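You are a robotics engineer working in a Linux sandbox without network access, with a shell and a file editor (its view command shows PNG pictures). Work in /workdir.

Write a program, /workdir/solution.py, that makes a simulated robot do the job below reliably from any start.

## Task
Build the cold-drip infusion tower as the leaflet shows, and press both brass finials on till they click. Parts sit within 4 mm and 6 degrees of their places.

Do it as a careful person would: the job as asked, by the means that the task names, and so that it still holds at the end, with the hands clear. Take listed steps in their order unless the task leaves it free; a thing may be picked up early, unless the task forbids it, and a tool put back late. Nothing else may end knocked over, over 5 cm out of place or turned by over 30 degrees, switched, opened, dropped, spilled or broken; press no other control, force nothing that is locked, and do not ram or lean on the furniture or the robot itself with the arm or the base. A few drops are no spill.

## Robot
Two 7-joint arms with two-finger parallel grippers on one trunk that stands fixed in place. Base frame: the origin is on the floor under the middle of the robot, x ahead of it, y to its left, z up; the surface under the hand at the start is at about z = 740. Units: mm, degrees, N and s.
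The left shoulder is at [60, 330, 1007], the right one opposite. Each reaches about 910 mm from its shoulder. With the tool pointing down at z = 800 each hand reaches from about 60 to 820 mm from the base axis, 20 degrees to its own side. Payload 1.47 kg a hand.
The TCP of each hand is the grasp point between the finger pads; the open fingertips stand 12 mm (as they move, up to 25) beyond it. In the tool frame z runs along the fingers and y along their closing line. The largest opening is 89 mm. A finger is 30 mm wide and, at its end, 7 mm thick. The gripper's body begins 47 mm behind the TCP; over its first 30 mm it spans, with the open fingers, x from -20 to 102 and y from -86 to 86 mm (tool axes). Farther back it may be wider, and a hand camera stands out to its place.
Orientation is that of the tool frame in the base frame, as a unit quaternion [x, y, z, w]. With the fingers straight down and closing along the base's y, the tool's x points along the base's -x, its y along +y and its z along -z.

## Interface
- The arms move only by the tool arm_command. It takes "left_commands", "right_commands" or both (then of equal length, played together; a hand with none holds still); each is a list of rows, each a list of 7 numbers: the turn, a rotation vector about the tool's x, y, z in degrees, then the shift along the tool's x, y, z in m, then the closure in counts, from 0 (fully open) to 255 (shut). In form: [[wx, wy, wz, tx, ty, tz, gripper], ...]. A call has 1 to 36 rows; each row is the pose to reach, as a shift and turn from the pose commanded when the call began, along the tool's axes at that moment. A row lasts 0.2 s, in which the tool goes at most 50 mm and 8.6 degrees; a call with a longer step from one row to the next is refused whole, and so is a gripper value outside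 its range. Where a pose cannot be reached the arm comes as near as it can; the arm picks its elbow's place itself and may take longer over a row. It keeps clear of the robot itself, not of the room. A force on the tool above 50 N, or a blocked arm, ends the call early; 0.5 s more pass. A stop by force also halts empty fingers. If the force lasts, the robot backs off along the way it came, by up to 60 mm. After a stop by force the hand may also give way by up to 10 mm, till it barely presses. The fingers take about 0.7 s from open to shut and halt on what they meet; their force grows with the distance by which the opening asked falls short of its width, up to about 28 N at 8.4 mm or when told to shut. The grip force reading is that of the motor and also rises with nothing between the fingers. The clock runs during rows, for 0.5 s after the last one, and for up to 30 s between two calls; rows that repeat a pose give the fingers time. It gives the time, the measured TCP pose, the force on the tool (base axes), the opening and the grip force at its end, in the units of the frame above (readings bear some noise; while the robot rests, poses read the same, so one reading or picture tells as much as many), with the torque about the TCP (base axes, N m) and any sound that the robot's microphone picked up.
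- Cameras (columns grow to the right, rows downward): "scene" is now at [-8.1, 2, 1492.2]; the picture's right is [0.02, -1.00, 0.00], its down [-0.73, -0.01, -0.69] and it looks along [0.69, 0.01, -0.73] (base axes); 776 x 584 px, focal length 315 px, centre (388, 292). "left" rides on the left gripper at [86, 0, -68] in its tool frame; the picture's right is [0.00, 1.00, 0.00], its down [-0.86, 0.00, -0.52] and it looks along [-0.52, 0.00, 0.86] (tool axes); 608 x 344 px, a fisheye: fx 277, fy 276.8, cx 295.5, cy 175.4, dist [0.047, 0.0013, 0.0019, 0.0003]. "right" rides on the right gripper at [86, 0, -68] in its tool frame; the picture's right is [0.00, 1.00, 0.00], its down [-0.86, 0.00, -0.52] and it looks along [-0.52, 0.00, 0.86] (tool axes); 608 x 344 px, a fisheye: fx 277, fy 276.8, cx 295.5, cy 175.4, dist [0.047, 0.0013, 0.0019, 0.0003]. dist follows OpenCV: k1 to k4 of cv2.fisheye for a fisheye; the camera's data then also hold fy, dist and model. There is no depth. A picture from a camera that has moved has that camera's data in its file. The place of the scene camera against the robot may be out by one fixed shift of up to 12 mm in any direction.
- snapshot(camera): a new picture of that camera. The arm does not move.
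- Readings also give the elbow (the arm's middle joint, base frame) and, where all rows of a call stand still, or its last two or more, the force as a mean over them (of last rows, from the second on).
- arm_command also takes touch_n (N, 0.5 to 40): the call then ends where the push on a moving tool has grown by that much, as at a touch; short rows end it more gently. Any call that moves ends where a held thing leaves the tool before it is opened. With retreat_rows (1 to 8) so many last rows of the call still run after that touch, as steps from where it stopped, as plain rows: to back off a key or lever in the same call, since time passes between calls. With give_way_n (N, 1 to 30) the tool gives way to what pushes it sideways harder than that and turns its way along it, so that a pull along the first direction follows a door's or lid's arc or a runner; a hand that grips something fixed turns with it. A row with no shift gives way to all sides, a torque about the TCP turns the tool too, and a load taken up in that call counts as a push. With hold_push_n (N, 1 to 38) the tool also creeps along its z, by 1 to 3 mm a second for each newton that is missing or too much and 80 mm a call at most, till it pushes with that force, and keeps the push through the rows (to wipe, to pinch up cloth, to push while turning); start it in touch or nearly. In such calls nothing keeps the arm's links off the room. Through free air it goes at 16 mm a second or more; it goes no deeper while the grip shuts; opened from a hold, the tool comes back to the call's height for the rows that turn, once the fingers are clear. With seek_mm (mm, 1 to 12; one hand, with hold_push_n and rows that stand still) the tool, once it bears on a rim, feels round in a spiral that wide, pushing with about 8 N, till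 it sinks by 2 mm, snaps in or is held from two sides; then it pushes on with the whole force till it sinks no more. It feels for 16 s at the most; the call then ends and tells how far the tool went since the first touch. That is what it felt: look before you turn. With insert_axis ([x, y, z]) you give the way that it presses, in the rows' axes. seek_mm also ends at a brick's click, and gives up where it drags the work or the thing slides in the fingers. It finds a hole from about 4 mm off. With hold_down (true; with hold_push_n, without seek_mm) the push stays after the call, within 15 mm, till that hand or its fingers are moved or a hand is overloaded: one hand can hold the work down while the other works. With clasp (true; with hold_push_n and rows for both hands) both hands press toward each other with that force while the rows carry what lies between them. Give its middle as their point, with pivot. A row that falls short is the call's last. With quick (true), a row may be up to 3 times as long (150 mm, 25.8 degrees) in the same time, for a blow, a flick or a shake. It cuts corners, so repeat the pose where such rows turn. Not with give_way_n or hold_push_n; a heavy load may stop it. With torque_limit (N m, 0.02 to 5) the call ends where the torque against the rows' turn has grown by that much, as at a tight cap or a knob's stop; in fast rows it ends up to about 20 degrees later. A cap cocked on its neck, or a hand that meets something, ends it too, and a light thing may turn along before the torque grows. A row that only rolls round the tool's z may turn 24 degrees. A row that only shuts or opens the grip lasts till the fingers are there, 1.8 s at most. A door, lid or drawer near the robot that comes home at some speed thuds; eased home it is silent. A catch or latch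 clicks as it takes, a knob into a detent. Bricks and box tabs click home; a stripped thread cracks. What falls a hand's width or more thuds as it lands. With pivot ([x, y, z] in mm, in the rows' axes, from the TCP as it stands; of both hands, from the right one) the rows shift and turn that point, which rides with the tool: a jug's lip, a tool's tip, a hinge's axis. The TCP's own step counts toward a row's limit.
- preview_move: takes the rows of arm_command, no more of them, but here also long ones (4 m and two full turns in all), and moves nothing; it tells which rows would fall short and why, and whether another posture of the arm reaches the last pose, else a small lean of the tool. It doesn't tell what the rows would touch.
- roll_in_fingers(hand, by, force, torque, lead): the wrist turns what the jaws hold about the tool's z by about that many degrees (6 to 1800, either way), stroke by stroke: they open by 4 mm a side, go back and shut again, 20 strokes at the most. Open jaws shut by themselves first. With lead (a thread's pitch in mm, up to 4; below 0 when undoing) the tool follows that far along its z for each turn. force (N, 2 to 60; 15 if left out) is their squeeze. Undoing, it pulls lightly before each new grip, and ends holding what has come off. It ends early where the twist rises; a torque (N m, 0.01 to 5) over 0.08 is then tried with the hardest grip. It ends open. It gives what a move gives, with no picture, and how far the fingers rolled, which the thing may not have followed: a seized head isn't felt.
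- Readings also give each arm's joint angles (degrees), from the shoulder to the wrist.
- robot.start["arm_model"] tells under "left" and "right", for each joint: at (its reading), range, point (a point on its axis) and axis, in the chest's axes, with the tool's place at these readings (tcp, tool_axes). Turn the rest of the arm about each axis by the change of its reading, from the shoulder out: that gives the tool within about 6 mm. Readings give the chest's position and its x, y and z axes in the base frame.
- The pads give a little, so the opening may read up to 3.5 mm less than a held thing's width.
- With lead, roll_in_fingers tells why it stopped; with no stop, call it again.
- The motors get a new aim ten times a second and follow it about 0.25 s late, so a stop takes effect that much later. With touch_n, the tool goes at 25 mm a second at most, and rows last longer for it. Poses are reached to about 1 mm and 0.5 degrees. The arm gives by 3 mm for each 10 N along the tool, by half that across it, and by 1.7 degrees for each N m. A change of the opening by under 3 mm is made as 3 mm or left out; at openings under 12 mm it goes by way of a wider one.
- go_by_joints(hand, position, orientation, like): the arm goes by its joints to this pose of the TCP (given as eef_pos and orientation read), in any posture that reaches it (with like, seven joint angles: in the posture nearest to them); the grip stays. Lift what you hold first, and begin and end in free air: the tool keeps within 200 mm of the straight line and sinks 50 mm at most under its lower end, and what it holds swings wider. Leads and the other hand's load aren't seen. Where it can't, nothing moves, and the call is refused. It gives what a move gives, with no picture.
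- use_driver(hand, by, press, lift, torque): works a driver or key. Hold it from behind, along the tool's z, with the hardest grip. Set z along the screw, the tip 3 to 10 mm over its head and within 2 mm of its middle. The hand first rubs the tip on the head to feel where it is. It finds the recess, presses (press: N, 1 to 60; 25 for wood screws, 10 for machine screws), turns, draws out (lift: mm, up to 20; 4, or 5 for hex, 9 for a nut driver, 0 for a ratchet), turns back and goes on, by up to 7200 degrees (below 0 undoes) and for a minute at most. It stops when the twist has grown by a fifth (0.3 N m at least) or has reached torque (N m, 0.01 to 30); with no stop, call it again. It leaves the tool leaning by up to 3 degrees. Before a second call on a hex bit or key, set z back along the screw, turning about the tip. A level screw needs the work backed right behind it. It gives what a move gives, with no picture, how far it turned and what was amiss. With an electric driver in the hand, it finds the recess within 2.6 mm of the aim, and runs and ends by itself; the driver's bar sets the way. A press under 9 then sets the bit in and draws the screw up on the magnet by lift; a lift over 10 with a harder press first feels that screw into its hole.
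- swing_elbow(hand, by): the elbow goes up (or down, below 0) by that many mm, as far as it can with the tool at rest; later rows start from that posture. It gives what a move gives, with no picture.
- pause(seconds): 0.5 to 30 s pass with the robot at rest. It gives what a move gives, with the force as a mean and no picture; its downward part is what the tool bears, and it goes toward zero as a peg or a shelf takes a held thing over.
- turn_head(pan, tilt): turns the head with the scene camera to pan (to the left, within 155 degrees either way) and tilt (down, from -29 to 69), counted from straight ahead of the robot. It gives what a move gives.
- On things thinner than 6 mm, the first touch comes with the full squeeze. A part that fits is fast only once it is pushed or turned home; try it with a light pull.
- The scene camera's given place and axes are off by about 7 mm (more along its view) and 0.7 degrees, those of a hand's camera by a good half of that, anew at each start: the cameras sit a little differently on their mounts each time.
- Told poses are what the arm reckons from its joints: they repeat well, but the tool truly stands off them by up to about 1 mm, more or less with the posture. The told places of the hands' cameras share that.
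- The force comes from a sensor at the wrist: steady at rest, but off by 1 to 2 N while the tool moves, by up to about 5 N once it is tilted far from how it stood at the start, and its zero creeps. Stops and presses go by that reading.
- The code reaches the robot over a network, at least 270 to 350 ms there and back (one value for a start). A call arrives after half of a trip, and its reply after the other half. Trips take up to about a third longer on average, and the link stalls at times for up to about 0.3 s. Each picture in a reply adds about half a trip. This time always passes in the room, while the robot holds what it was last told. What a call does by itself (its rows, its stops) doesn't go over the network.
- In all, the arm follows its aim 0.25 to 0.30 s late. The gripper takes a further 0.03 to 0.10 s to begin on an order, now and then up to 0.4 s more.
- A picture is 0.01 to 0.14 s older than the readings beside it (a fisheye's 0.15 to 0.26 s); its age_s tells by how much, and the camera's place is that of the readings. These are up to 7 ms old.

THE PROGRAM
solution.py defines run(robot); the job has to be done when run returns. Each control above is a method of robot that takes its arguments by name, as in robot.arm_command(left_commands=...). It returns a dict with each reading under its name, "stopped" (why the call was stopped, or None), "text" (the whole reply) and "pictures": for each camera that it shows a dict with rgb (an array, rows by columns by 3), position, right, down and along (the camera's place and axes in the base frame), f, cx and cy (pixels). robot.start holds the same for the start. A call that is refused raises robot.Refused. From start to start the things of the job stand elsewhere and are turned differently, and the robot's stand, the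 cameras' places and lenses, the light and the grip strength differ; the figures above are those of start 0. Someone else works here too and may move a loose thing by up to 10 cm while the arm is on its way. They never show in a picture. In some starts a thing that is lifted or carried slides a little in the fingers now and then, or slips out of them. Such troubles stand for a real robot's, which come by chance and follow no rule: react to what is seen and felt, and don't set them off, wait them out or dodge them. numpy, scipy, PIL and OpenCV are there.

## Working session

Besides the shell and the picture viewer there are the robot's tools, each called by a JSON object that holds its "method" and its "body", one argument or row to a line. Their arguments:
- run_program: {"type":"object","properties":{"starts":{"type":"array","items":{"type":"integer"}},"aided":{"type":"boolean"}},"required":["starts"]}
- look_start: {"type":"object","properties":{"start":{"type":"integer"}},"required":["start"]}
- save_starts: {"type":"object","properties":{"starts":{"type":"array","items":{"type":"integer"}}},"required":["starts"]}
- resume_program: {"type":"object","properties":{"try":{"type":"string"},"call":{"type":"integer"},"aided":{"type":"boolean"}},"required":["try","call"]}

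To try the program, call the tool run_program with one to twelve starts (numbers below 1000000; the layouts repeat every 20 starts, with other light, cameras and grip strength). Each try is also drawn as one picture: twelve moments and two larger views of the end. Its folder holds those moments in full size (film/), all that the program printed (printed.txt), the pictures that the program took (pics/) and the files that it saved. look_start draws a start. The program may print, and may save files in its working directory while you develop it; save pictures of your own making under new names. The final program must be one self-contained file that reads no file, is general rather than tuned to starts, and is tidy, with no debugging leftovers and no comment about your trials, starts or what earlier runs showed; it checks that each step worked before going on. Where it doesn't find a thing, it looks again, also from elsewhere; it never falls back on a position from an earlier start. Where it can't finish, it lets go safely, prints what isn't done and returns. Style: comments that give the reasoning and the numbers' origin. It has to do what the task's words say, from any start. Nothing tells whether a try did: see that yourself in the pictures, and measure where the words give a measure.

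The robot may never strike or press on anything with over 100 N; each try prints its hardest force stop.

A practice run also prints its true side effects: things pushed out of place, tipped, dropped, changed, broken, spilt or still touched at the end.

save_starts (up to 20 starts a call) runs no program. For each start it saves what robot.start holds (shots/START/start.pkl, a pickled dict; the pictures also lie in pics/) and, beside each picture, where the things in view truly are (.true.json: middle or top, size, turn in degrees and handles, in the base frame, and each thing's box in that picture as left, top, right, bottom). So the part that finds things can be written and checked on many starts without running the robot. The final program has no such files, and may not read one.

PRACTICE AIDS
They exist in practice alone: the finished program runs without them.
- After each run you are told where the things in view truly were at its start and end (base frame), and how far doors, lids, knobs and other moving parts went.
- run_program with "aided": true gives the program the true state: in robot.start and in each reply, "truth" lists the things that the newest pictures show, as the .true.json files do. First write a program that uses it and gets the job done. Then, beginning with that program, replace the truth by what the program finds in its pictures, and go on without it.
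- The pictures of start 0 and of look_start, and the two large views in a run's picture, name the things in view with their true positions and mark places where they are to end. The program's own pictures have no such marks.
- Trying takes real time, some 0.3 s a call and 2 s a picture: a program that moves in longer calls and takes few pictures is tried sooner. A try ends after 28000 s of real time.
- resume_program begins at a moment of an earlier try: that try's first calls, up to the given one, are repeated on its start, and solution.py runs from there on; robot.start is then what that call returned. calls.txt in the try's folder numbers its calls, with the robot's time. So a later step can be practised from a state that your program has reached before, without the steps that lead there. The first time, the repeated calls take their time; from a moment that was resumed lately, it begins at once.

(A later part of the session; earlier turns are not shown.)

{"method": "run_program", "body": {
  "starts": [240,241,242,244,245,248,249,251,254,255,257,259],
  "aided": true
}}

```text
start 240: the program ran to its end; ended at 287 s after 127 calls; force stops 0; side effects: none; picture: runs/033_start240/film.png
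truly, at the start (base frame, mm): tower base middle [564.0, -40.0, 753.0], turned -88.0 degrees; long post middle [679.0, 236.0, 832.0], turned -83.0 degrees; short post middle [690.0, 136.0, 801.0], turned -83.0 degrees; ring shelf middle [425.0, 235.0, 746.0], turned -80.0 degrees; long post middle [684.0, 186.0, 832.0], turned -83.0 degrees; short post middle [696.0, 87.0, 801.0], turned -83.0 degrees; ring shelf middle [568.0, 363.0, 746.0], turned -77.0 degrees; infusion chamber middle [685.0, -230.0, 808.0], turned -91.0 degrees; steel filter middle [581.0, -188.0, 783.0], turned -160.0 degrees; drip reservoir middle [706.0, -7.0, 784.0], turned -15.0 degrees; wooden lid middle [560.0, -276.0, 753.0], turned 81.0 degrees; catch flask middle [453.0, -246.0, 773.0], turned -146.0 degrees; brass finial middle [406.0, -27.0, 751.0], turned -162.0 degrees; brass finial middle [559.0, 136.0, 751.0], turned 170.0 degrees; glassware holder middle [684.0, -275.0, 757.0], turned -91.0 degrees; infusion tower leaflet middle [860.0, -7.0, 873.0], turned -92.0 degrees
truly, at the end (base frame, mm): tower base middle [564.0, -40.0, 753.0], turned -88.0 degrees; long post middle [562.0, 25.0, 832.0], turned -97.0 degrees; short post middle [690.0, 136.0, 801.0], turned -83.0 degrees; ring shelf middle [425.0, 235.0, 746.0], turned -80.0 degrees; long post middle [566.0, -104.0, 832.0], turned 176.0 degrees; short post middle [696.0, 87.0, 801.0], turned -83.0 degrees; ring shelf middle [568.0, 363.0, 746.0], turned -77.0 degrees; infusion chamber middle [685.0, -230.0, 808.0], turned -91.0 degrees; steel filter middle [581.0, -188.0, 783.0], turned -160.0 degrees; drip reservoir middle [706.0, -7.0, 784.0], turned -15.0 degrees; wooden lid middle [560.0, -276.0, 753.0],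 turned 81.0 degrees; catch flask middle [565.0, -40.0, 790.0], turned -130.0 degrees; brass finial middle [406.0, -27.0, 751.0], turned -162.0 degrees; brass finial middle [559.0, 136.0, 751.0], turned 170.0 degrees
Trouble: practice: let the long post fall.
Trouble: none, practice part is in
Not done: ring shelf, infusion chamber, steel filter, short post, short post, ring shelf, finial, finial, drip reservoir, wooden lid.
Traceback (most recent call last):
  File "solution.py", line 2000, in run
    _run(log)
    ~~~~^^^^^
  File "solution.py", line 1928, in run
    builder.build()
    ~~~~~~~~~~~~~^^
  File "solution.py", line 1902, in build
    self.work_on(seat)
    ~~~~~~~~~~~~^^^^^^
  File "solution.py", line 1887, in work_on
    self.place(plan.arm, plan.goal)
    ~~~~~~~~~~^^^^^^^^^^^^^^^^^^^^^
  File "solution.py", line 2027, in place
    print('Trouble: none, practice part is in'); raise ZeroDivisionError
                                                 ^^^^^^^^^^^^^^^^^^^^^^^
ZeroDivisionError

calls 127 cpu 75

start 241: the program ran to its end; ended at 375 s after 147 calls; force stops 0; side effects: none; picture: runs/033_start241/film.png
truly, at the start (base frame, mm): tower base middle [577.0, -7.0, 753.0], turned -85.0 degrees; long post middle [678.0, 357.0, 832.0], turned -91.0 degrees; short post middle [676.0, 257.0, 801.0], turned -91.0 degrees; ring shelf middle [420.0, 287.0, 746.0], turned 93.0 degrees; long post middle [677.0, 307.0, 832.0], turned -91.0 degrees; short post middle [675.0, 207.0, 801.0], turned -91.0 degrees; ring shelf middle [559.0, 216.0, 746.0], turned -96.0 degrees; infusion chamber middle [653.0, -180.0, 808.0], turned -128.0 degrees; steel filter middle [374.0, 117.0, 783.0], turned -6.0 degrees; drip reservoir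 middle [778.0, -306.0, 785.0], turned -159.0 degrees; wooden lid middle [427.0, -2.0, 753.0], turned -67.0 degrees; catch flask middle [441.0, -285.0, 773.0], turned 145.0 degrees; brass finial middle [443.0, 110.0, 751.0], turned 0.0 degrees; brass finial middle [682.0, 36.0, 751.0], turned 19.0 degrees; glassware holder middle [626.0, -215.0, 757.0], turned -128.0 degrees; post holder middle [677.0, 282.0, 753.0], turned -91.0 degrees
truly, at the end (base frame, mm): tower base middle [577.0, -7.0, 753.0], turned -85.0 degrees; long post middle [571.0, 57.0, 832.0], turned -116.0 degrees; short post middle [676.0, 257.0, 801.0], turned -91.0 degrees; ring shelf middle [420.0, 287.0, 746.0], turned 93.0 degrees; long post middle [582.0, -70.0, 832.0], turned -4.0 degrees; short post middle [675.0, 207.0, 801.0], turned -91.0 degrees; ring shelf middle [559.0, 216.0, 746.0], turned -96.0 degrees; infusion chamber middle [653.0, -180.0, 808.0], turned -128.0 degrees; steel filter middle [374.0, 117.0, 783.0], turned -6.0 degrees; drip reservoir middle [778.0, -306.0, 785.0], turned -159.0 degrees; wooden lid middle [427.0, -2.0, 753.0], turned -67.0 degrees; catch flask middle [577.0, -6.0, 790.0], turned -180.0 degrees; brass finial middle [443.0, 110.0, 751.0], turned 0.0 degrees; brass finial middle [461.0, -180.0, 751.0], turned 11.0 degrees
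Trouble: practice: let the long post fall.
Trouble: none, practice part is in
Not done: ring shelf, infusion chamber, steel filter, short post, short post, ring shelf, finial, finial, drip reservoir, wooden lid.
Traceback (most recent call last):
  File "solution.py", line 2000, in run
    _run(log)
    ~~~~^^^^^
  File "solution.py", line 1928, in run
    builder.build()
    ~~~~~~~~~~~~~^^
  File "solution.py", line 1902, in build
    self.work_on(seat)
    ~~~~~~~~~~~~^^^^^^
  File "solution.py", line 1887, in work_on
    self.place(plan.arm, plan.goal)
    ~~~~~~~~~~^^^^^^^^^^^^^^^^^^^^^
  File "solution.py", line 2027, in place
    print('Trouble: none, practice part is in'); raise ZeroDivisionError
                                                 ^^^^^^^^^^^^^^^^^^^^^^^
ZeroDivisionError

calls 147 cpu 164

start 242: the program ran to its end; ended at 346 s after 135 calls; force stops 0; side effects: none; picture: runs/033_start242/film.png
truly, at the start (base frame, mm): tower base middle [502.0, -28.0, 753.0], turned 99.0 degrees; long post middle [629.0, 336.0, 832.0], turned -98.0 degrees; short post middle [614.0, 237.0, 801.0], turned -98.0 degrees; ring shelf middle [359.0, 211.0, 746.0], turned -89.0 degrees; long post middle [621.0, 287.0, 832.0], turned -98.0 degrees; short post middle [607.0, 188.0, 801.0], turned -98.0 degrees; ring shelf middle [518.0, 181.0, 746.0], turned -90.0 degrees; infusion chamber middle [618.0, -240.0, 808.0], turned -90.0 degrees; steel filter middle [510.0, -259.0, 783.0], turned 5.0 degrees; drip reservoir middle [728.0, -337.0, 784.0], turned -14.0 degrees; wooden lid middle [478.0, -350.0, 753.0], turned 136.0 degrees; catch flask middle [430.0, -226.0, 773.0], turned 84.0 degrees; brass finial middle [375.0,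 -303.0, 751.0], turned 157.0 degrees; brass finial middle [390.0, 61.0, 751.0], turned -39.0 degrees; post holder middle [618.0, 262.0, 753.0], turned -98.0 degrees; glassware holder middle [618.0, -285.0, 757.0], turned -90.0 degrees
truly, at the end (base frame, mm): tower base middle [502.0, -28.0, 753.0], turned 99.0 degrees; long post middle [512.0, -91.0, 832.0], turned 172.0 degrees; short post middle [614.0, 237.0, 801.0], turned -98.0 degrees; ring shelf middle [359.0, 211.0, 746.0], turned -89.0 degrees; long post middle [492.0, 35.0, 832.0], turned -135.0 degrees; short post middle [607.0, 188.0, 801.0], turned -98.0 degrees; ring shelf middle [518.0, 181.0, 746.0], turned -90.0 degrees; infusion chamber middle [618.0, -240.0, 808.0], turned -90.0 degrees; steel filter middle [510.0, -259.0, 783.0], turned 5.0 degrees; drip reservoir middle [728.0, -337.0, 784.0], turned -14.0 degrees; wooden lid middle [478.0, -350.0, 753.0], turned 136.0 degrees; catch flask middle [503.0, -28.0, 790.0], turned 94.0 degrees; brass finial middle [375.0, -303.0, 751.0], turned 157.0 degrees; brass finial middle [390.0, 61.0, 751.0], turned -39.0 degrees
Trouble: practice: let the long post fall.
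Trouble: none, practice part is in
Not done: ring shelf, infusion chamber, steel filter, short post, short post, ring shelf, finial, finial, drip reservoir, wooden lid.
Traceback (most recent call last):
  File "solution.py", line 2000, in run
    _run(log)
    ~~~~^^^^^
  File "solution.py", line 1928, in run
    builder.build()
    ~~~~~~~~~~~~~^^
  File "solution.py", line 1902, in build
    self.work_on(seat)
    ~~~~~~~~~~~~^^^^^^
  File "solution.py", line 1887, in work_on
    self.place(plan.arm, plan.goal)
    ~~~~~~~~~~^^^^^^^^^^^^^^^^^^^^^
  File "solution.py", line 2027, in place
    print('Trouble: none, practice part is in'); raise ZeroDivisionError
                                                 ^^^^^^^^^^^^^^^^^^^^^^^
ZeroDivisionError

calls 135 cpu 155

start 244: the program ran to its end; ended at 812 s after 292 calls; force stops 0; side effects: none; picture: runs/033_start244/film.png
truly, at the start (base frame, mm): tower base middle [587.0, 76.0, 753.0], turned -160.0 degrees; long post middle [641.0, 418.0, 832.0], turned -96.0 degrees; short post middle [631.0, 319.0, 801.0], turned -96.0 degrees; ring shelf middle [397.0, 242.0, 746.0], turned -80.0 degrees; long post middle [636.0, 368.0, 832.0], turned -96.0 degrees; short post middle [626.0, 269.0, 801.0], turned -96.0 degrees; ring shelf middle [507.0, 300.0, 746.0], turned -92.0 degrees; infusion chamber middle [614.0, -153.0, 808.0], turned -90.0 degrees; steel filter middle [397.0, -282.0, 783.0], turned 39.0 degrees; drip reservoir middle [812.0, -166.0, 784.0], turned 35.0 degrees; wooden lid middle [478.0, -125.0, 753.0], turned -130.0 degrees; catch flask middle [479.0, -258.0, 773.0], turned -180.0 degrees; brass finial middle [338.0, -31.0, 751.0], turned 74.0 degrees; brass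 finial middle [400.0, -169.0, 751.0], turned 179.0 degrees; glassware holder middle [614.0, -198.0, 757.0], turned -90.0 degrees; post holder middle [634.0, 344.0, 753.0], turned -96.0 degrees
truly, at the end (base frame, mm): tower base middle [587.0, 76.0, 753.0], turned -160.0 degrees; long post middle [851.0, 489.0, 751.0], turned -3.0 degrees; short post middle [631.0, 319.0, 801.0], turned -95.0 degrees; ring shelf middle [397.0, 242.0, 746.0], turned -80.0 degrees; long post middle [647.0, 99.0, 832.0], turned -120.0 degrees; short post middle [627.0, 269.0, 801.0], turned -95.0 degrees; ring shelf middle [507.0, 300.0, 746.0], turned -92.0 degrees; infusion chamber middle [614.0, -153.0, 808.0], turned -90.0 degrees; steel filter middle [397.0, -282.0, 783.0], turned 39.0 degrees; drip reservoir middle [812.0, -166.0, 784.0], turned 35.0 degrees; wooden lid middle [478.0, -125.0, 753.0], turned -130.0 degrees; catch flask middle [586.0, 76.0, 790.0], turned -175.0 degrees; brass finial middle [338.0, -31.0, 751.0], turned 74.0 degrees; brass finial middle [400.0, -169.0, 751.0], turned 179.0 degrees
Trouble: practice: let the long post fall.
Trouble: no grasp brings the long post to its place.
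Trouble: the long post is not where it was seen.
Trouble: the long post is not where it was seen.
Trouble: no grasp brings the long post to its place.
Trouble: no long post is to be seen.
Not done: long post, ring shelf, infusion chamber, steel filter, short post, short post, ring shelf, finial, finial, drip reservoir, wooden lid.
calls 292 cpu 959

start 245: the program ran to its end; ended at 478 s after 202 calls; force stops 0; side effects: none; picture: runs/033_start245/film.png
truly, at the start (base frame, mm): tower base middle [484.0, -26.0, 753.0], turned -91.0 degrees; long post middle [554.0, 266.0, 832.0], turned -101.0 degrees; short post middle [536.0, 168.0, 801.0], turned -101.0 degrees; ring shelf middle [382.0, 268.0, 746.0], turned 116.0 degrees; long post middle [545.0, 217.0, 832.0], turned -101.0 degrees; short post middle [527.0, 119.0, 801.0], turned -101.0 degrees; ring shelf middle [334.0, 10.0, 746.0], turned 85.0 degrees; infusion chamber middle [554.0, -203.0, 808.0], turned -77.0 degrees; steel filter middle [347.0, -139.0, 783.0], turned -41.0 degrees; drip reservoir middle [342.0, -252.0, 784.0], turned -107.0 degrees; wooden lid middle [384.0, -371.0, 753.0], turned -11.0 degrees; catch flask middle [550.0, -435.0, 773.0], turned -158.0 degrees; brass finial middle [462.0, -191.0, 751.0], turned 124.0 degrees; brass finial middle [588.0, -102.0, 751.0], turned -28.0 degrees; glassware holder middle [564.0, -246.0, 757.0], turned -77.0 degrees; post holder middle [540.0, 192.0, 753.0], turned -101.0 degrees
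truly, at the end (base frame, mm): tower base middle [484.0, -26.0, 753.0], turned -91.0 degrees; long post middle [485.0, 38.0, 832.0], turned 169.0 degrees; short post middle [536.0, 168.0, 801.0], turned -101.0 degrees; ring shelf middle [382.0, 268.0, 746.0], turned 116.0 degrees; long post middle [483.0, -90.0, 832.0], turned -131.0 degrees; short post middle [527.0, 119.0, 801.0], turned -101.0 degrees; ring shelf middle [484.0, -25.0, 894.0], turned 90.0 degrees; infusion chamber middle [660.0, -252.0, 768.0], turned 57.0 degrees; steel filter middle [347.0, -139.0, 783.0], turned -41.0 degrees; drip reservoir middle [485.0, -25.0, 907.0], turned -38.0 degrees; wooden lid middle [384.0, -371.0, 753.0], turned -11.0 degrees; catch flask middle [484.0, -26.0, 790.0], turned -84.0 degrees; brass finial middle [462.0, -191.0, 751.0], turned 124.0 degrees; brass finial middle [459.0, -300.0, 751.0], turned 10.0 degrees
Trouble: practice: let the infusion chamber fall.
Trouble: none, practice part is in
Not done: steel filter, short post, short post, ring shelf, finial, finial, drip reservoir, wooden lid.
Traceback (most recent call last):
  File "solution.py", line 2000, in run
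    _run(log)
    ~~~~^^^^^
  File "solution.py", line 1928, in run
    builder.build()
    ~~~~~~~~~~~~~^^
  File "solution.py", line 1902, in build
    self.work_on(seat)
    ~~~~~~~~~~~~^^^^^^
  File "solution.py", line 1887, in work_on
    self.place(plan.arm, plan.goal)
    ~~~~~~~~~~^^^^^^^^^^^^^^^^^^^^^
  File "solution.py", line 2027, in place
    print('Trouble: none, practice part is in'); raise ZeroDivisionError
                                                 ^^^^^^^^^^^^^^^^^^^^^^^
ZeroDivisionError

calls 202 cpu 224

start 248: the program ran to its end; ended at 424 s after 191 calls; force stops 0; side effects: none; picture: runs/033_start248/film.png
truly, at the start (base frame, mm): tower base middle [496.0, 31.0, 753.0], turned 2.0 degrees; long post middle [623.0, 287.0, 832.0], turned -73.0 degrees; short post middle [651.0, 192.0, 801.0], turned -73.0 degrees; ring shelf middle [384.0, 197.0, 746.0], turned 97.0 degrees; long post middle [637.0, 239.0, 832.0], turned -73.0 degrees; short post middle [666.0, 144.0, 801.0], turned -73.0 degrees; ring shelf middle [515.0, 193.0, 746.0], turned -85.0 degrees; infusion chamber middle [650.0, -226.0, 808.0], turned -86.0 degrees; steel filter middle [420.0, -417.0, 783.0], turned 109.0 degrees; drip reservoir middle [405.0, -222.0, 785.0], turned 130.0 degrees; wooden lid middle [660.0, -1.0, 753.0], turned 30.0 degrees; catch flask middle [494.0, -154.0, 773.0], turned -4.0 degrees; brass finial middle [358.0, -24.0, 751.0], turned 81.0 degrees; brass finial middle [409.0, -128.0, 751.0], turned -154.0 degrees; post holder middle [644.0, 216.0, 753.0], turned -73.0 degrees
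truly, at the end (base frame, mm): tower base middle [496.0, 31.0, 753.0], turned 2.0 degrees; long post middle [432.0, 29.0, 832.0], turned -116.0 degrees; short post middle [651.0, 192.0, 801.0], turned -73.0 degrees; ring shelf middle [497.0, 31.0, 894.0], turned 2.0 degrees; long post middle [560.0, 33.0, 832.0], turned -42.0 degrees; short post middle [666.0, 144.0, 801.0], turned -73.0 degrees; ring shelf middle [515.0, 193.0, 746.0], turned -85.0 degrees; infusion chamber middle [497.0, 32.0, 876.0], turned -55.0 degrees; steel filter middle [498.0, 32.0, 889.0], turned -112.0 degrees; drip reservoir middle [405.0, -222.0, 785.0], turned 130.0 degrees; wooden lid middle [660.0, -1.0, 753.0], turned 30.0 degrees; catch flask middle [497.0, 31.0, 790.0], turned -2.0 degrees; brass finial middle [358.0, -24.0, 751.0], turned 81.0 degrees; brass finial middle [409.0, -128.0, 751.0], turned -154.0 degrees
Trouble: practice: let the steel filter fall.
Trouble: none, practice part is in
Not done: short post, short post, ring shelf, finial, finial, drip reservoir, wooden lid.
Traceback (most recent call last):
  File "solution.py", line 2000, in run
    _run(log)
    ~~~~^^^^^
  File "solution.py", line 1928, in run
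    builder.build()
    ~~~~~~~~~~~~~^^
  File "solution.py", line 1902, in build
    self.work_on(seat)
    ~~~~~~~~~~~~^^^^^^
  File "solution.py", line 1887, in work_on
    self.place(plan.arm, plan.goal)
    ~~~~~~~~~~^^^^^^^^^^^^^^^^^^^^^
  File "solution.py", line 2027, in place
    print('Trouble: none, practice part is in'); raise ZeroDivisionError
                                                 ^^^^^^^^^^^^^^^^^^^^^^^
ZeroDivisionError

calls 191 cpu 246

start 249: the program ran to its end; ended at 982 s after 423 calls; force stops 0; side effects: none; picture: runs/033_start249/film.png
truly, at the start (base frame, mm): tower base middle [487.0, -15.0, 753.0], turned 147.0 degrees; long post middle [601.0, 280.0, 832.0], turned -96.0 degrees; short post middle [591.0, 180.0, 801.0], turned -96.0 degrees; ring shelf middle [406.0, 205.0, 746.0], turned -42.0 degrees; long post middle [596.0, 230.0, 832.0], turned -96.0 degrees; short post middle [585.0, 130.0, 801.0], turned -96.0 degrees; ring shelf middle [394.0, 402.0, 746.0], turned 155.0 degrees; infusion chamber middle [600.0, -232.0, 808.0], turned -100.0 degrees; steel filter middle [383.0, -319.0, 783.0], turned 91.0 degrees; drip reservoir middle [708.0, -304.0, 784.0], turned 27.0 degrees; wooden lid middle [460.0, -220.0, 753.0], turned -18.0 degrees; catch flask middle [459.0, -444.0, 773.0], turned -115.0 degrees; brass finial middle [296.0, 2.0, 751.0], turned -131.0 degrees; brass finial middle [288.0, -173.0, 751.0], turned 51.0 degrees; post holder middle [593.0, 205.0, 753.0], turned -96.0 degrees; glassware holder middle [592.0, -276.0, 757.0], turned -100.0 degrees
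truly, at the end (base frame, mm): tower base middle [487.0, -15.0, 753.0], turned 147.0 degrees; long post middle [541.0, -50.0, 833.0], turned -144.0 degrees; short post middle [433.0, 19.0, 947.0], turned -113.0 degrees; ring shelf middle [486.0, -14.0, 894.0], turned -33.0 degrees; long post middle [433.0, 19.0, 832.0], turned -68.0 degrees; short post middle [646.0, 162.0, 751.0], turned -7.0 degrees; ring shelf middle [394.0, 402.0, 746.0], turned 155.0 degrees; infusion chamber middle [486.0, -14.0, 876.0], turned -72.0 degrees; steel filter middle [486.0, -14.0, 889.0], turned 134.0 degrees; drip reservoir middle [708.0, -304.0, 784.0], turned 27.0 degrees; wooden lid middle [460.0, -220.0, 753.0], turned -18.0 degrees; catch flask middle [487.0, -15.0, 790.0], turned -13.0 degrees; brass finial middle [296.0, 2.0, 751.0], turned -131.0 degrees; brass finial middle [288.0, -173.0, 751.0], turned 51.0 degrees
Trouble: practice: let the short post fall.
Trouble: no grasp brings the short post to its place.
Trouble: no grasp brings the short post to its place.
Trouble: no short post is to be seen.
Trouble: the left arm did not arrive.
Trouble: no short post is to be seen.
Not done: short post, ring shelf, finial, finial, drip reservoir, wooden lid.
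calls 423 cpu 563

start 251: the program ran to its end; ended at 1157 s after 453 calls; force stops 0; side effects: none; picture: runs/033_start251/film.png
truly, at the start (base frame, mm): tower base middle [535.0, 132.0, 753.0], turned -177.0 degrees; long post middle [704.0, 401.0, 832.0], turned -84.0 degrees; short post middle [715.0, 301.0, 801.0], turned -84.0 degrees; ring shelf middle [428.0, 369.0, 746.0], turned -98.0 degrees; long post middle [710.0, 351.0, 832.0], turned -84.0 degrees; short post middle [721.0, 251.0, 801.0], turned -84.0 degrees; ring shelf middle [577.0, 306.0, 746.0], turned -110.0 degrees; infusion chamber middle [664.0, -89.0, 808.0], turned -94.0 degrees; steel filter middle [381.0, 4.0, 783.0], turned -82.0 degrees; drip reservoir middle [676.0, -324.0, 784.0], turned -67.0 degrees; wooden lid middle [396.0, -122.0, 753.0], turned -136.0 degrees; catch flask middle [539.0, -148.0, 773.0], turned 94.0 degrees; brass finial middle [509.0, -26.0, 751.0], turned 61.0 degrees; brass finial middle [481.0, 240.0, 751.0], turned -165.0 degrees; glassware holder middle [661.0, -134.0, 757.0], turned -94.0 degrees
truly, at the end (base frame, mm): tower base middle [535.0, 132.0, 753.0], turned -177.0 degrees; long post middle [471.0, 128.0, 833.0], turned -111.0 degrees; short post middle [811.0, 316.0, 751.0], turned -32.0 degrees; ring shelf middle [428.0, 369.0, 746.0], turned -98.0 degrees; long post middle [599.0, 135.0, 832.0], turned -50.0 degrees; short post middle [599.0, 135.0, 947.0], turned -36.0 degrees; ring shelf middle [536.0, 131.0, 894.0], turned -177.0 degrees; infusion chamber middle [536.0, 132.0, 876.0], turned -76.0 degrees; steel filter middle [537.0, 132.0, 889.0], turned -64.0 degrees; drip reservoir middle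 [676.0, -324.0, 784.0], turned -67.0 degrees; wooden lid middle [396.0, -122.0, 753.0], turned -136.0 degrees; catch flask middle [535.0, 133.0, 790.0], turned 142.0 degrees; brass finial middle [509.0, -26.0, 751.0], turned 61.0 degrees; brass finial middle [481.0, 240.0, 751.0], turned -165.0 degrees
Trouble: practice: let the short post fall.
Trouble: no grasp brings the short post to its place.
Trouble: no grasp brings the short post to its place.
Trouble: no short post is to be seen.
Trouble: no grasp brings the short post to its place.
Trouble: no short post is to be seen.
Not done: short post, ring shelf, finial, finial, drip reservoir, wooden lid.
calls 453 cpu 889

start 254: the program ran to its end; ended at 441 s after 183 calls; force stops 0; side effects: none; picture: runs/033_start254/film.png
truly, at the start (base frame, mm): tower base middle [528.0, 6.0, 753.0], turned -74.0 degrees; long post middle [691.0, 292.0, 832.0], turned -91.0 degrees; short post middle [689.0, 192.0, 801.0], turned -91.0 degrees; ring shelf middle [417.0, 249.0, 746.0], turned -151.0 degrees; long post middle [690.0, 242.0, 832.0], turned -91.0 degrees; short post middle [688.0, 142.0, 801.0], turned -91.0 degrees; ring shelf middle [576.0, 264.0, 746.0], turned -89.0 degrees; infusion chamber middle [707.0, -160.0, 808.0], turned -106.0 degrees; steel filter middle [604.0, -384.0, 783.0], turned -73.0 degrees; drip reservoir middle [488.0, -175.0, 784.0], turned -54.0 degrees; wooden lid middle [402.0, -274.0, 753.0], turned 114.0 degrees; catch flask middle [484.0, -416.0, 773.0], turned -110.0 degrees; brass finial middle [406.0, -131.0, 751.0], turned -108.0 degrees; brass finial middle [573.0, -251.0, 751.0], turned 3.0 degrees; glassware holder middle [694.0, -203.0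, 757.0], turned -106.0 degrees; post holder middle [689.0, 217.0, 753.0], turned -91.0 degrees
truly, at the end (base frame, mm): tower base middle [528.0, 6.0, 753.0], turned -74.0 degrees; long post middle [545.0, -56.0, 832.0], turned -136.0 degrees; short post middle [689.0, 192.0, 801.0], turned -91.0 degrees; ring shelf middle [417.0, 249.0, 746.0], turned -151.0 degrees; long post middle [510.0, 67.0, 832.0], turned -45.0 degrees; short post middle [688.0, 142.0, 801.0], turned -91.0 degrees; ring shelf middle [528.0, 5.0, 894.0], turned -75.0 degrees; infusion chamber middle [749.0, -272.0, 768.0], turned 4.0 degrees; steel filter middle [604.0, -384.0, 783.0], turned -73.0 degrees; drip reservoir middle [528.0, 5.0, 907.0], turned -136.0 degrees; wooden lid middle [402.0, -274.0, 753.0], turned 114.0 degrees; catch flask middle [528.0, 6.0, 790.0], turned -65.0 degrees; brass finial middle [406.0, -131.0, 751.0], turned -108.0 degrees; brass finial middle [573.0, -251.0, 751.0], turned 3.0 degrees
Trouble: practice: let the infusion chamber fall.
Trouble: none, practice part is in
Not done: steel filter, short post, short post, ring shelf, finial, finial, drip reservoir, wooden lid.
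Traceback (most recent call last):
  File "solution.py", line 2000, in run
    _run(log)
    ~~~~^^^^^
  File "solution.py", line 1928, in run
    builder.build()
    ~~~~~~~~~~~~~^^
  File "solution.py", line 1902, in build
    self.work_on(seat)
    ~~~~~~~~~~~~^^^^^^
  File "solution.py", line 1887, in work_on
    self.place(plan.arm, plan.goal)
    ~~~~~~~~~~^^^^^^^^^^^^^^^^^^^^^
  File "solution.py", line 2027, in place
    print('Trouble: none, practice part is in'); raise ZeroDivisionError
                                                 ^^^^^^^^^^^^^^^^^^^^^^^
ZeroDivisionError

calls 183 cpu 224

start 255: the program ran to its end; ended at 848 s after 368 calls; force stops 0; side effects: none; picture: runs/033_start255/film.png
truly, at the start (base frame, mm): tower base middle [582.0, -52.0, 753.0], turned 86.0 degrees; long post middle [582.0, 335.0, 832.0], turned -89.0 degrees; short post middle [584.0, 235.0, 801.0], turned -89.0 degrees; ring shelf middle [343.0, 150.0, 746.0], turned -102.0 degrees; long post middle [583.0, 285.0, 832.0], turned -89.0 degrees; short post middle [585.0, 185.0, 801.0], turned -89.0 degrees; ring shelf middle [478.0, 188.0, 746.0], turned -105.0 degrees; infusion chamber middle [574.0, -284.0, 808.0], turned -95.0 degrees; steel filter middle [323.0, -136.0, 783.0], turned -120.0 degrees; drip reservoir middle [563.0, -482.0, 769.0], turned -4.0 degrees; wooden lid middle [347.0, -416.0, 753.0], turned -115.0 degrees; catch flask middle [392.0, -269.0, 773.0], turned -119.0 degrees; brass finial middle [393.0, -104.0, 751.0], turned -172.0 degrees; brass finial middle [443.0, -191.0, 751.0], turned -175.0 degrees; glassware holder middle [570.0, -329.0, 757.0], turned -95.0 degrees; anise extract bottle middle [358.0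, -550.0, 784.0], turned -96.0 degrees
truly, at the end (base frame, mm): tower base middle [582.0, -52.0, 753.0], turned 86.0 degrees; long post middle [578.0, -116.0, 832.0], turned -128.0 degrees; short post middle [578.0, -116.0, 947.0], turned -124.0 degrees; ring shelf middle [583.0, -52.0, 894.0], turned -94.0 degrees; long post middle [587.0, 12.0, 832.0], turned -48.0 degrees; short post middle [587.0, 12.0, 947.0], turned -48.0 degrees; ring shelf middle [583.0, -52.0, 978.0], turned -94.0 degrees; infusion chamber middle [583.0, -52.0, 876.0], turned -75.0 degrees; steel filter middle [583.0, -52.0, 889.0], turned -80.0 degrees; drip reservoir middle [584.0, -52.0, 981.0], turned 72.0 degrees; wooden lid middle [347.0, -416.0, 753.0], turned -115.0 degrees; catch flask middle [583.0, -53.0, 790.0], turned -63.0 degrees; brass finial middle [578.0, -116.0, 1001.0], turned -151.0 degrees; brass finial middle [587.0, 12.0, 1001.0], turned 41.0 degrees
Trouble: practice: let the drip reservoir fall.
Trouble: the fingers did not close on the drip reservoir.
Trouble: none, practice part is in
Not done: wooden lid.
Traceback (most recent call last):
  File "solution.py", line 2000, in run
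    _run(log)
    ~~~~^^^^^
  File "solution.py", line 1928, in run
    builder.build()
    ~~~~~~~~~~~~~^^
  File "solution.py", line 1902, in build
    self.work_on(seat)
    ~~~~~~~~~~~~^^^^^^
  File "solution.py", line 1887, in work_on
    self.place(plan.arm, plan.goal)
    ~~~~~~~~~~^^^^^^^^^^^^^^^^^^^^^
  File "solution.py", line 2027, in place
    print('Trouble: none, practice part is in'); raise ZeroDivisionError
                                                 ^^^^^^^^^^^^^^^^^^^^^^^
ZeroDivisionError

calls 368 cpu 248

start 257: the program ran to its end; ended at 481 s after 216 calls; force stops 0; side effects: none; picture: runs/033_start257/film.png
truly, at the start (base frame, mm): tower base middle [688.0, -56.0, 753.0], turned -56.0 degrees; long post middle [760.0, 251.0, 832.0], turned -96.0 degrees; short post middle [750.0, 151.0, 801.0], turned -96.0 degrees; ring shelf middle [445.0, 207.0, 746.0], turned -90.0 degrees; long post middle [755.0, 201.0, 832.0], turned -96.0 degrees; short post middle [745.0, 102.0, 801.0], turned -96.0 degrees; ring shelf middle [607.0, 168.0, 746.0], turned 42.0 degrees; infusion chamber middle [735.0, -277.0, 808.0], turned -83.0 degrees; steel filter middle [458.0, 32.0, 783.0], turned -51.0 degrees; drip reservoir middle [517.0, -68.0, 785.0], turned -115.0 degrees; wooden lid middle [558.0, -431.0, 753.0], turned -72.0 degrees; catch flask middle [527.0, -311.0, 773.0], turned -135.0 degrees; brass finial middle [445.0, 95.0, 751.0], turned -38.0 degrees; brass finial middle [456.0, -309.0, 751.0], turned 176.0 degrees
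truly, at the end (base frame, mm): tower base middle [688.0, -56.0, 753.0], turned -56.0 degrees; long post middle [724.0, -110.0, 833.0], turned -121.0 degrees; short post middle [724.0, -110.0, 948.0], turned 180.0 degrees; ring shelf middle [688.0, -56.0, 894.0], turned -56.0 degrees; long post middle [653.0, -3.0, 833.0], turned -62.0 degrees; short post middle [653.0, -3.0, 947.0], turned -108.0 degrees; ring shelf middle [607.0, 168.0, 746.0], turned 42.0 degrees; infusion chamber middle [688.0, -56.0, 876.0], turned -64.0 degrees; steel filter middle [688.0, -55.0, 889.0], turned -67.0 degrees; drip reservoir middle [517.0, -68.0, 785.0], turned -115.0 degrees; wooden lid middle [558.0, -431.0, 753.0], turned -72.0 degrees; catch flask middle [689.0, -56.0, 790.0], turned -101.0 degrees; brass finial middle [445.0, 95.0, 751.0], turned -38.0 degrees; brass finial middle [456.0, -309.0, 751.0], turned 176.0 degrees
Trouble: practice: let the short post fall.
Trouble: none, practice part is in
Not done: ring shelf, finial, finial, drip reservoir, wooden lid.
Traceback (most recent call last):
  File "solution.py", line 2000, in run
    _run(log)
    ~~~~^^^^^
  File "solution.py", line 1928, in run
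    builder.build()
    ~~~~~~~~~~~~~^^
  File "solution.py", line 1902, in build
    self.work_on(seat)
    ~~~~~~~~~~~~^^^^^^
  File "solution.py", line 1887, in work_on
    self.place(plan.arm, plan.goal)
    ~~~~~~~~~~^^^^^^^^^^^^^^^^^^^^^
  File "solution.py", line 2027, in place
    print('Trouble: none, practice part is in'); raise ZeroDivisionError
                                                 ^^^^^^^^^^^^^^^^^^^^^^^
ZeroDivisionError

calls 216 cpu 90

start 259: the program ran to its end; ended at 1276 s after 541 calls; force stops 0; side effects: none; picture: runs/033_start259/film.png
truly, at the start (base frame, mm): tower base middle [518.0, 29.0, 753.0], turned -37.0 degrees; long post middle [656.0, 360.0, 832.0], turned -98.0 degrees; short post middle [643.0, 261.0, 801.0], turned -98.0 degrees; ring shelf middle [370.0, 307.0, 746.0], turned -88.0 degrees; long post middle [649.0, 310.0, 832.0], turned -98.0 degrees; short post middle [636.0, 211.0, 801.0], turned -98.0 degrees; ring shelf middle [542.0, 359.0, 746.0], turned 84.0 degrees; infusion chamber middle [618.0, -140.0, 808.0], turned -90.0 degrees; steel filter middle [516.0, -120.0, 783.0], turned 168.0 degrees; drip reservoir middle [424.0, -193.0, 784.0], turned -77.0 degrees; wooden lid middle [527.0, -331.0, 753.0], turned -51.0 degrees; catch flask middle [348.0, -70.0, 773.0], turned 73.0 degrees; brass finial middle [544.0, 189.0, 751.0], turned -70.0 degrees; brass finial middle [361.0, 26.0, 751.0], turned -159.0 degrees; glassware holder middle [618.0, -185.0, 757.0], turned -90.0 degrees; post holder middle [646.0, 286.0, 753.0], turned -98.0 degrees
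truly, at the end (base frame, mm): tower base middle [518.0, 29.0, 753.0], turned -37.0 degrees; long post middle [467.0, 68.0, 832.0], turned 165.0 degrees; short post middle [467.0, 68.0, 947.0], turned -60.0 degrees; ring shelf middle [517.0, 29.0, 978.0], turned -37.0 degrees; long post middle [568.0, -9.0, 832.0], turned -135.0 degrees; short post middle [568.0, -9.0, 947.0], turned -180.0 degrees; ring shelf middle [518.0, 29.0, 894.0], turned -37.0 degrees; infusion chamber middle [518.0, 29.0, 876.0], turned -67.0 degrees; steel filter middle [517.0, 30.0, 889.0], turned 177.0 degrees; drip reservoir middle [517.0, 29.0, 981.0], turned -69.0 degrees; wooden lid middle [527.0, -331.0, 753.0], turned -51.0 degrees; catch flask middle [517.0, 29.0, 790.0], turned 64.0 degrees; brass finial middle [568.0, -9.0, 1001.0], turned 144.0 degrees; brass finial middle [467.0, 68.0, 1001.0], turned 93.0 degrees
Trouble: practice: let the drip reservoir fall.
Trouble: the drip reservoir is not where it was seen.
Trouble: no drip reservoir is to be seen.
Trouble: no drip reservoir is to be seen.
Trouble: none, practice part is in
Not done: wooden lid.
Traceback (most recent call last):
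  File "solution.py", line 2000, in run
    _run(log)
    ~~~~^^^^^
  File "solution.py", line 1928, in run
    builder.build()
    ~~~~~~~~~~~~~^^
  File "solution.py", line 1902, in build
    self.work_on(seat)
    ~~~~~~~~~~~~^^^^^^
  File "solution.py", line 1887, in work_on
    self.place(plan.arm, plan.goal)
    ~~~~~~~~~~^^^^^^^^^^^^^^^^^^^^^
  File "solution.py", line 2027, in place
    print('Trouble: none, practice part is in'); raise ZeroDivisionError
                                                 ^^^^^^^^^^^^^^^^^^^^^^^
ZeroDivisionError

calls 541 cpu 347
```

```bash
cd /workdir; rm -f drop.txt; for s in 245 254; do echo == $s; grep -A32 "practice: let" runs/033_start$s/dev.txt | cut -c1-200; done
```

```text
== 245
Trouble: practice: let the infusion chamber fall.
    route left 2 short [0.0, 0.2] ends [25.  15.1] tried 19
  base [np.float64(0.5484329581107849), np.float64(0.5327288454533228)] err[-0.7 -0.5 -0. ] lean 0.0/0 dyaw 0.3
   base 0.67 err[-0.2 -0.  -0. ] lean 0.0/0 dyaw 0.3
   set long post 0.71 [-0.   0.2 -1.3 -0.3 -0.2 -0.2] err[-0.3 -0.1  0.3] lean 0.2/0
   set long post 0.62 [-0.  -0.1  0.1  0.5 -0.5  0.2] err[0.4 0.3 0.7] lean 0.1/0
   set ring shelf 0.69 [ 0.   0.   0.1  0.5 -0.1  0. ] err[ 0.1 -0.3  0. ] lean 0.0/0 dyaw -0.5
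  survey ring shelf [0.72, 0.09, 0.06] [(64, False), (24, True)] err[ 0.1 -0.3 -0. ] lean 0.0/0 dyaw 0.3
  survey short post [0.49, 0.45, 0.09] [(64, False), (24, True)] err[ 0.  -0.4  0.5] lean 0.4/0
  survey short post [0.45, 0.09, 0.08] [(64, False), (24, True)] err[-0.4 -0.6  0.5] lean 0.3/0
  survey wooden lid [0.52, 0.19, 0.19] [(64, False), (24, True)] err[0.7 0.4 0.7] lean 0.2/0
  survey finial [0.41, 0.41, 0.41] [(64, False), (24, True)] err[-0.7 -0.2  0.3] lean 88.6/89
  survey finial [0.41, 0.4, 0.4] [(64, False), (24, True)] err[0.  0.1 0.4] lean 88.7/89
  survey steel filter [0.39, 0.05, 0.04] [(64, False), (24, True)] err[ 1. -0.  0.] lean 0.2/0
  survey infusion chamber [0.22, 0.11, 0.1] [] err[-212.6  -50.     9.5] lean 178.1/0 (old)
  survey drip reservoir [0.05, 0.05, 0.04] [] err[319.7   3.6   0.7] lean 0.1/0 (old)
SPOT inf 169.19052240692608 [[  0.5   0.9   0.1]
 [336.1  78.6 764.6]]
PICK infusion chamber left 100.0 [330 135] 40 72.0 [39. 47. 10. 73. 39. 74. 67.] call 162
    route left 2 short [0.0, 0.0] ends [25. 25.] tried 21
   look 0.45 moved [ 0.3  0.8 -1.6] True err[-212.3  -49.2    7.9] lean 179.6/0 (old)
   near 0.41 moved [0.6 0.3 0. ] err[-211.8  -48.9    7.9] lean 179.7/0 (old) False
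   grip 51.5 [-0.1 -0.1 -0.5 -0.2 -0.3  0.8]
   held 0.44 [-0.8 -0.2  0.3 -0.6 -0.2 -0.3] before err[-210.4  -47.7    8.3] lean 179.4/0 (old) after err[-210.6  -47.7    9. ] lean 179.7/0 (old)
PLACE 34.0 45 [ 52.  26.  10. 118. -37.  83. 139.] call 173
   held 0.47 [-0.   0.2  0.  -0.3  0.   0.8] before err[-208.1  296.7    3.9] lean 85.0/0 (old) after err[-208.1  297.1    3.2] lean 84.9/0 (old)
   over (0, 0) [-0.2  0.4 -0.4] 
   down -0.8 True [ 0.5 -0.1 -0.2] 51.5 []
   put [5.6 8.2 7.1] err[-188.4  331.2  -32.2] lean 102.8/0 (old)
PICK infusion chamber right 157.0 [-0. 90.] 88 72.0 [50. 47. 10. 69. -7. 78.  3.] call 182
   look 0.48 moved [-0.1 -0.9  0.2] False err[-188.5  330.4  -32. ] lean 102.7/0 (old)
   near 0.48 moved [0.2 0.  0.2] err[-188.3  330.4  -31.8] lean 102.8/0 (old) False
   grip 51.5 [-0.   0.5  0.8  0.5  0.3 -0.4]
== 254
Trouble: practice: let the infusion chamber fall.
    route left 2 short [0.0, 0.0] ends [25.  11.2] tried 33
  base [np.float64(0.5864363603103842), np.float64(0.5473546693129816)] err[ 0.2 -0.2 -0. ] lean 0.0/0 dyaw -0.2
   base 0.73 err[-0.  -0.3 -0. ] lean 0.0/0 dyaw -0.1
   set long post 0.76 [-0.  -0.   0.1  0.   0.   0.3] err[0.4 0.2 0.8] lean 0.0/0
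   set long post 0.67 [-0.2 -0.1  0.1  0.2 -0.2  0.1] err[0.4 0.2 0.6] lean 0.2/0
   set ring shelf 0.72 [-0.1 -0.2 -0.3 -0.5 -0.   0.2] err[-0.1  0.1  0.2] lean 0.2/0 dyaw 0.5
  survey ring shelf [0.73, 0.09, 0.06] [(64, False), (24, True)] err[-0.2  0.7  0. ] lean 0.0/0 dyaw -0.0
  survey short post [0.48, 0.45, 0.1] [(64, False), (24, True)] err[-0.4 -0.2  0.5] lean 0.2/0
  survey short post [0.45, 0.1, 0.09] [(64, False), (24, True)] err[-0.  -0.3  0.5] lean 0.1/0
  survey wooden lid [0.51, 0.2, 0.17] [(64, False), (24, True)] err[1.  0.6 0.6] lean 0.3/0
  survey finial [0.53, 0.45, 0.44] [(64, False), (24, True)] err[0.2 0.9 0.3] lean 88.5/89
  survey finial [0.42, 0.41, 0.32] [(64, False), (24, True)] err[1.  0.5 0.1] lean 88.7/89
  survey steel filter [0.41, 0.04, 0.04] [(64, False), (24, True)] err[ 1.  -0.5  0. ] lean 0.2/0
  survey infusion chamber [0.2, 0.15, 0.1] [] err[-219.2  -15.4    8.8] lean 178.8/0 (old)
  survey drip reservoir [0.06, 0.06, 0.05] [] err[255.3 -95.3   0.7] lean 0.3/0 (old)
SPOT inf 166.8555434211002 [[  0.9   0.5   0.1]
 [518.6 196.1 764.6]]
PICK infusion chamber right 95.0 [ 30 135] 40 72.0 [  5.  51.  10.  61.   8. 111.  20.] call 142
   look 0.45 moved [-0.2  0.2 -0.1] True err[-219.4  -15.2    8.7] lean 179.8/0 (old)
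SPOT inf 166.8555434211002 [[  0.9   0.5   0.1]
 [518.6 196.1 764.6]]
PICK infusion chamber right 98.0 [ 45 135] 40 72.0 [  4.  50.  10.  63.   9. 110.  22.] call 145
   look 0.45 moved [-0.2 -0.2  0.1] True err[-219.7  -15.5    8.9] lean 179.5/0 (old)
   near 0.48 moved [ 1.2 -0.4  0.2] err[-218.5  -15.9    9.1] lean 179.7/0 (old) False
   grip 51.6 [-0.9 -0.1 -0.7 -0.3  0.   1.6]
   held 0.46 [ 0.6 -0.2 -0.2 -0.4  0.4 -0.1] before err[-218.3  -15.3    9.1] lean 179.8/0 (old) after err[-218.6  -15.6    9.4] lean 179.2/0 (old)
PLACE 42.0 300 [ 46.  42.  10.  95. -98.  34.  99.] call 153
    route right 2 short [0.0, 0.0] ends [25. 25.] tried 27
   held 0.43 [-0.1  0.2  0.   1.   0.8  1.1] before err[-173.7  365.7    3.3] lean 85.0/0 (old) after err[-172.   365.7    3.6] lean 84.8/0 (old)
   over (0, 0) [ 0.7 -0.1 -0. ] 
   down 2.1 True [0.1 0.1 0.1] 51.6 []
   put [4.6 9.5 7. ] err[-142.4  389.5  -32.3] lean 102.8/0 (old)
```

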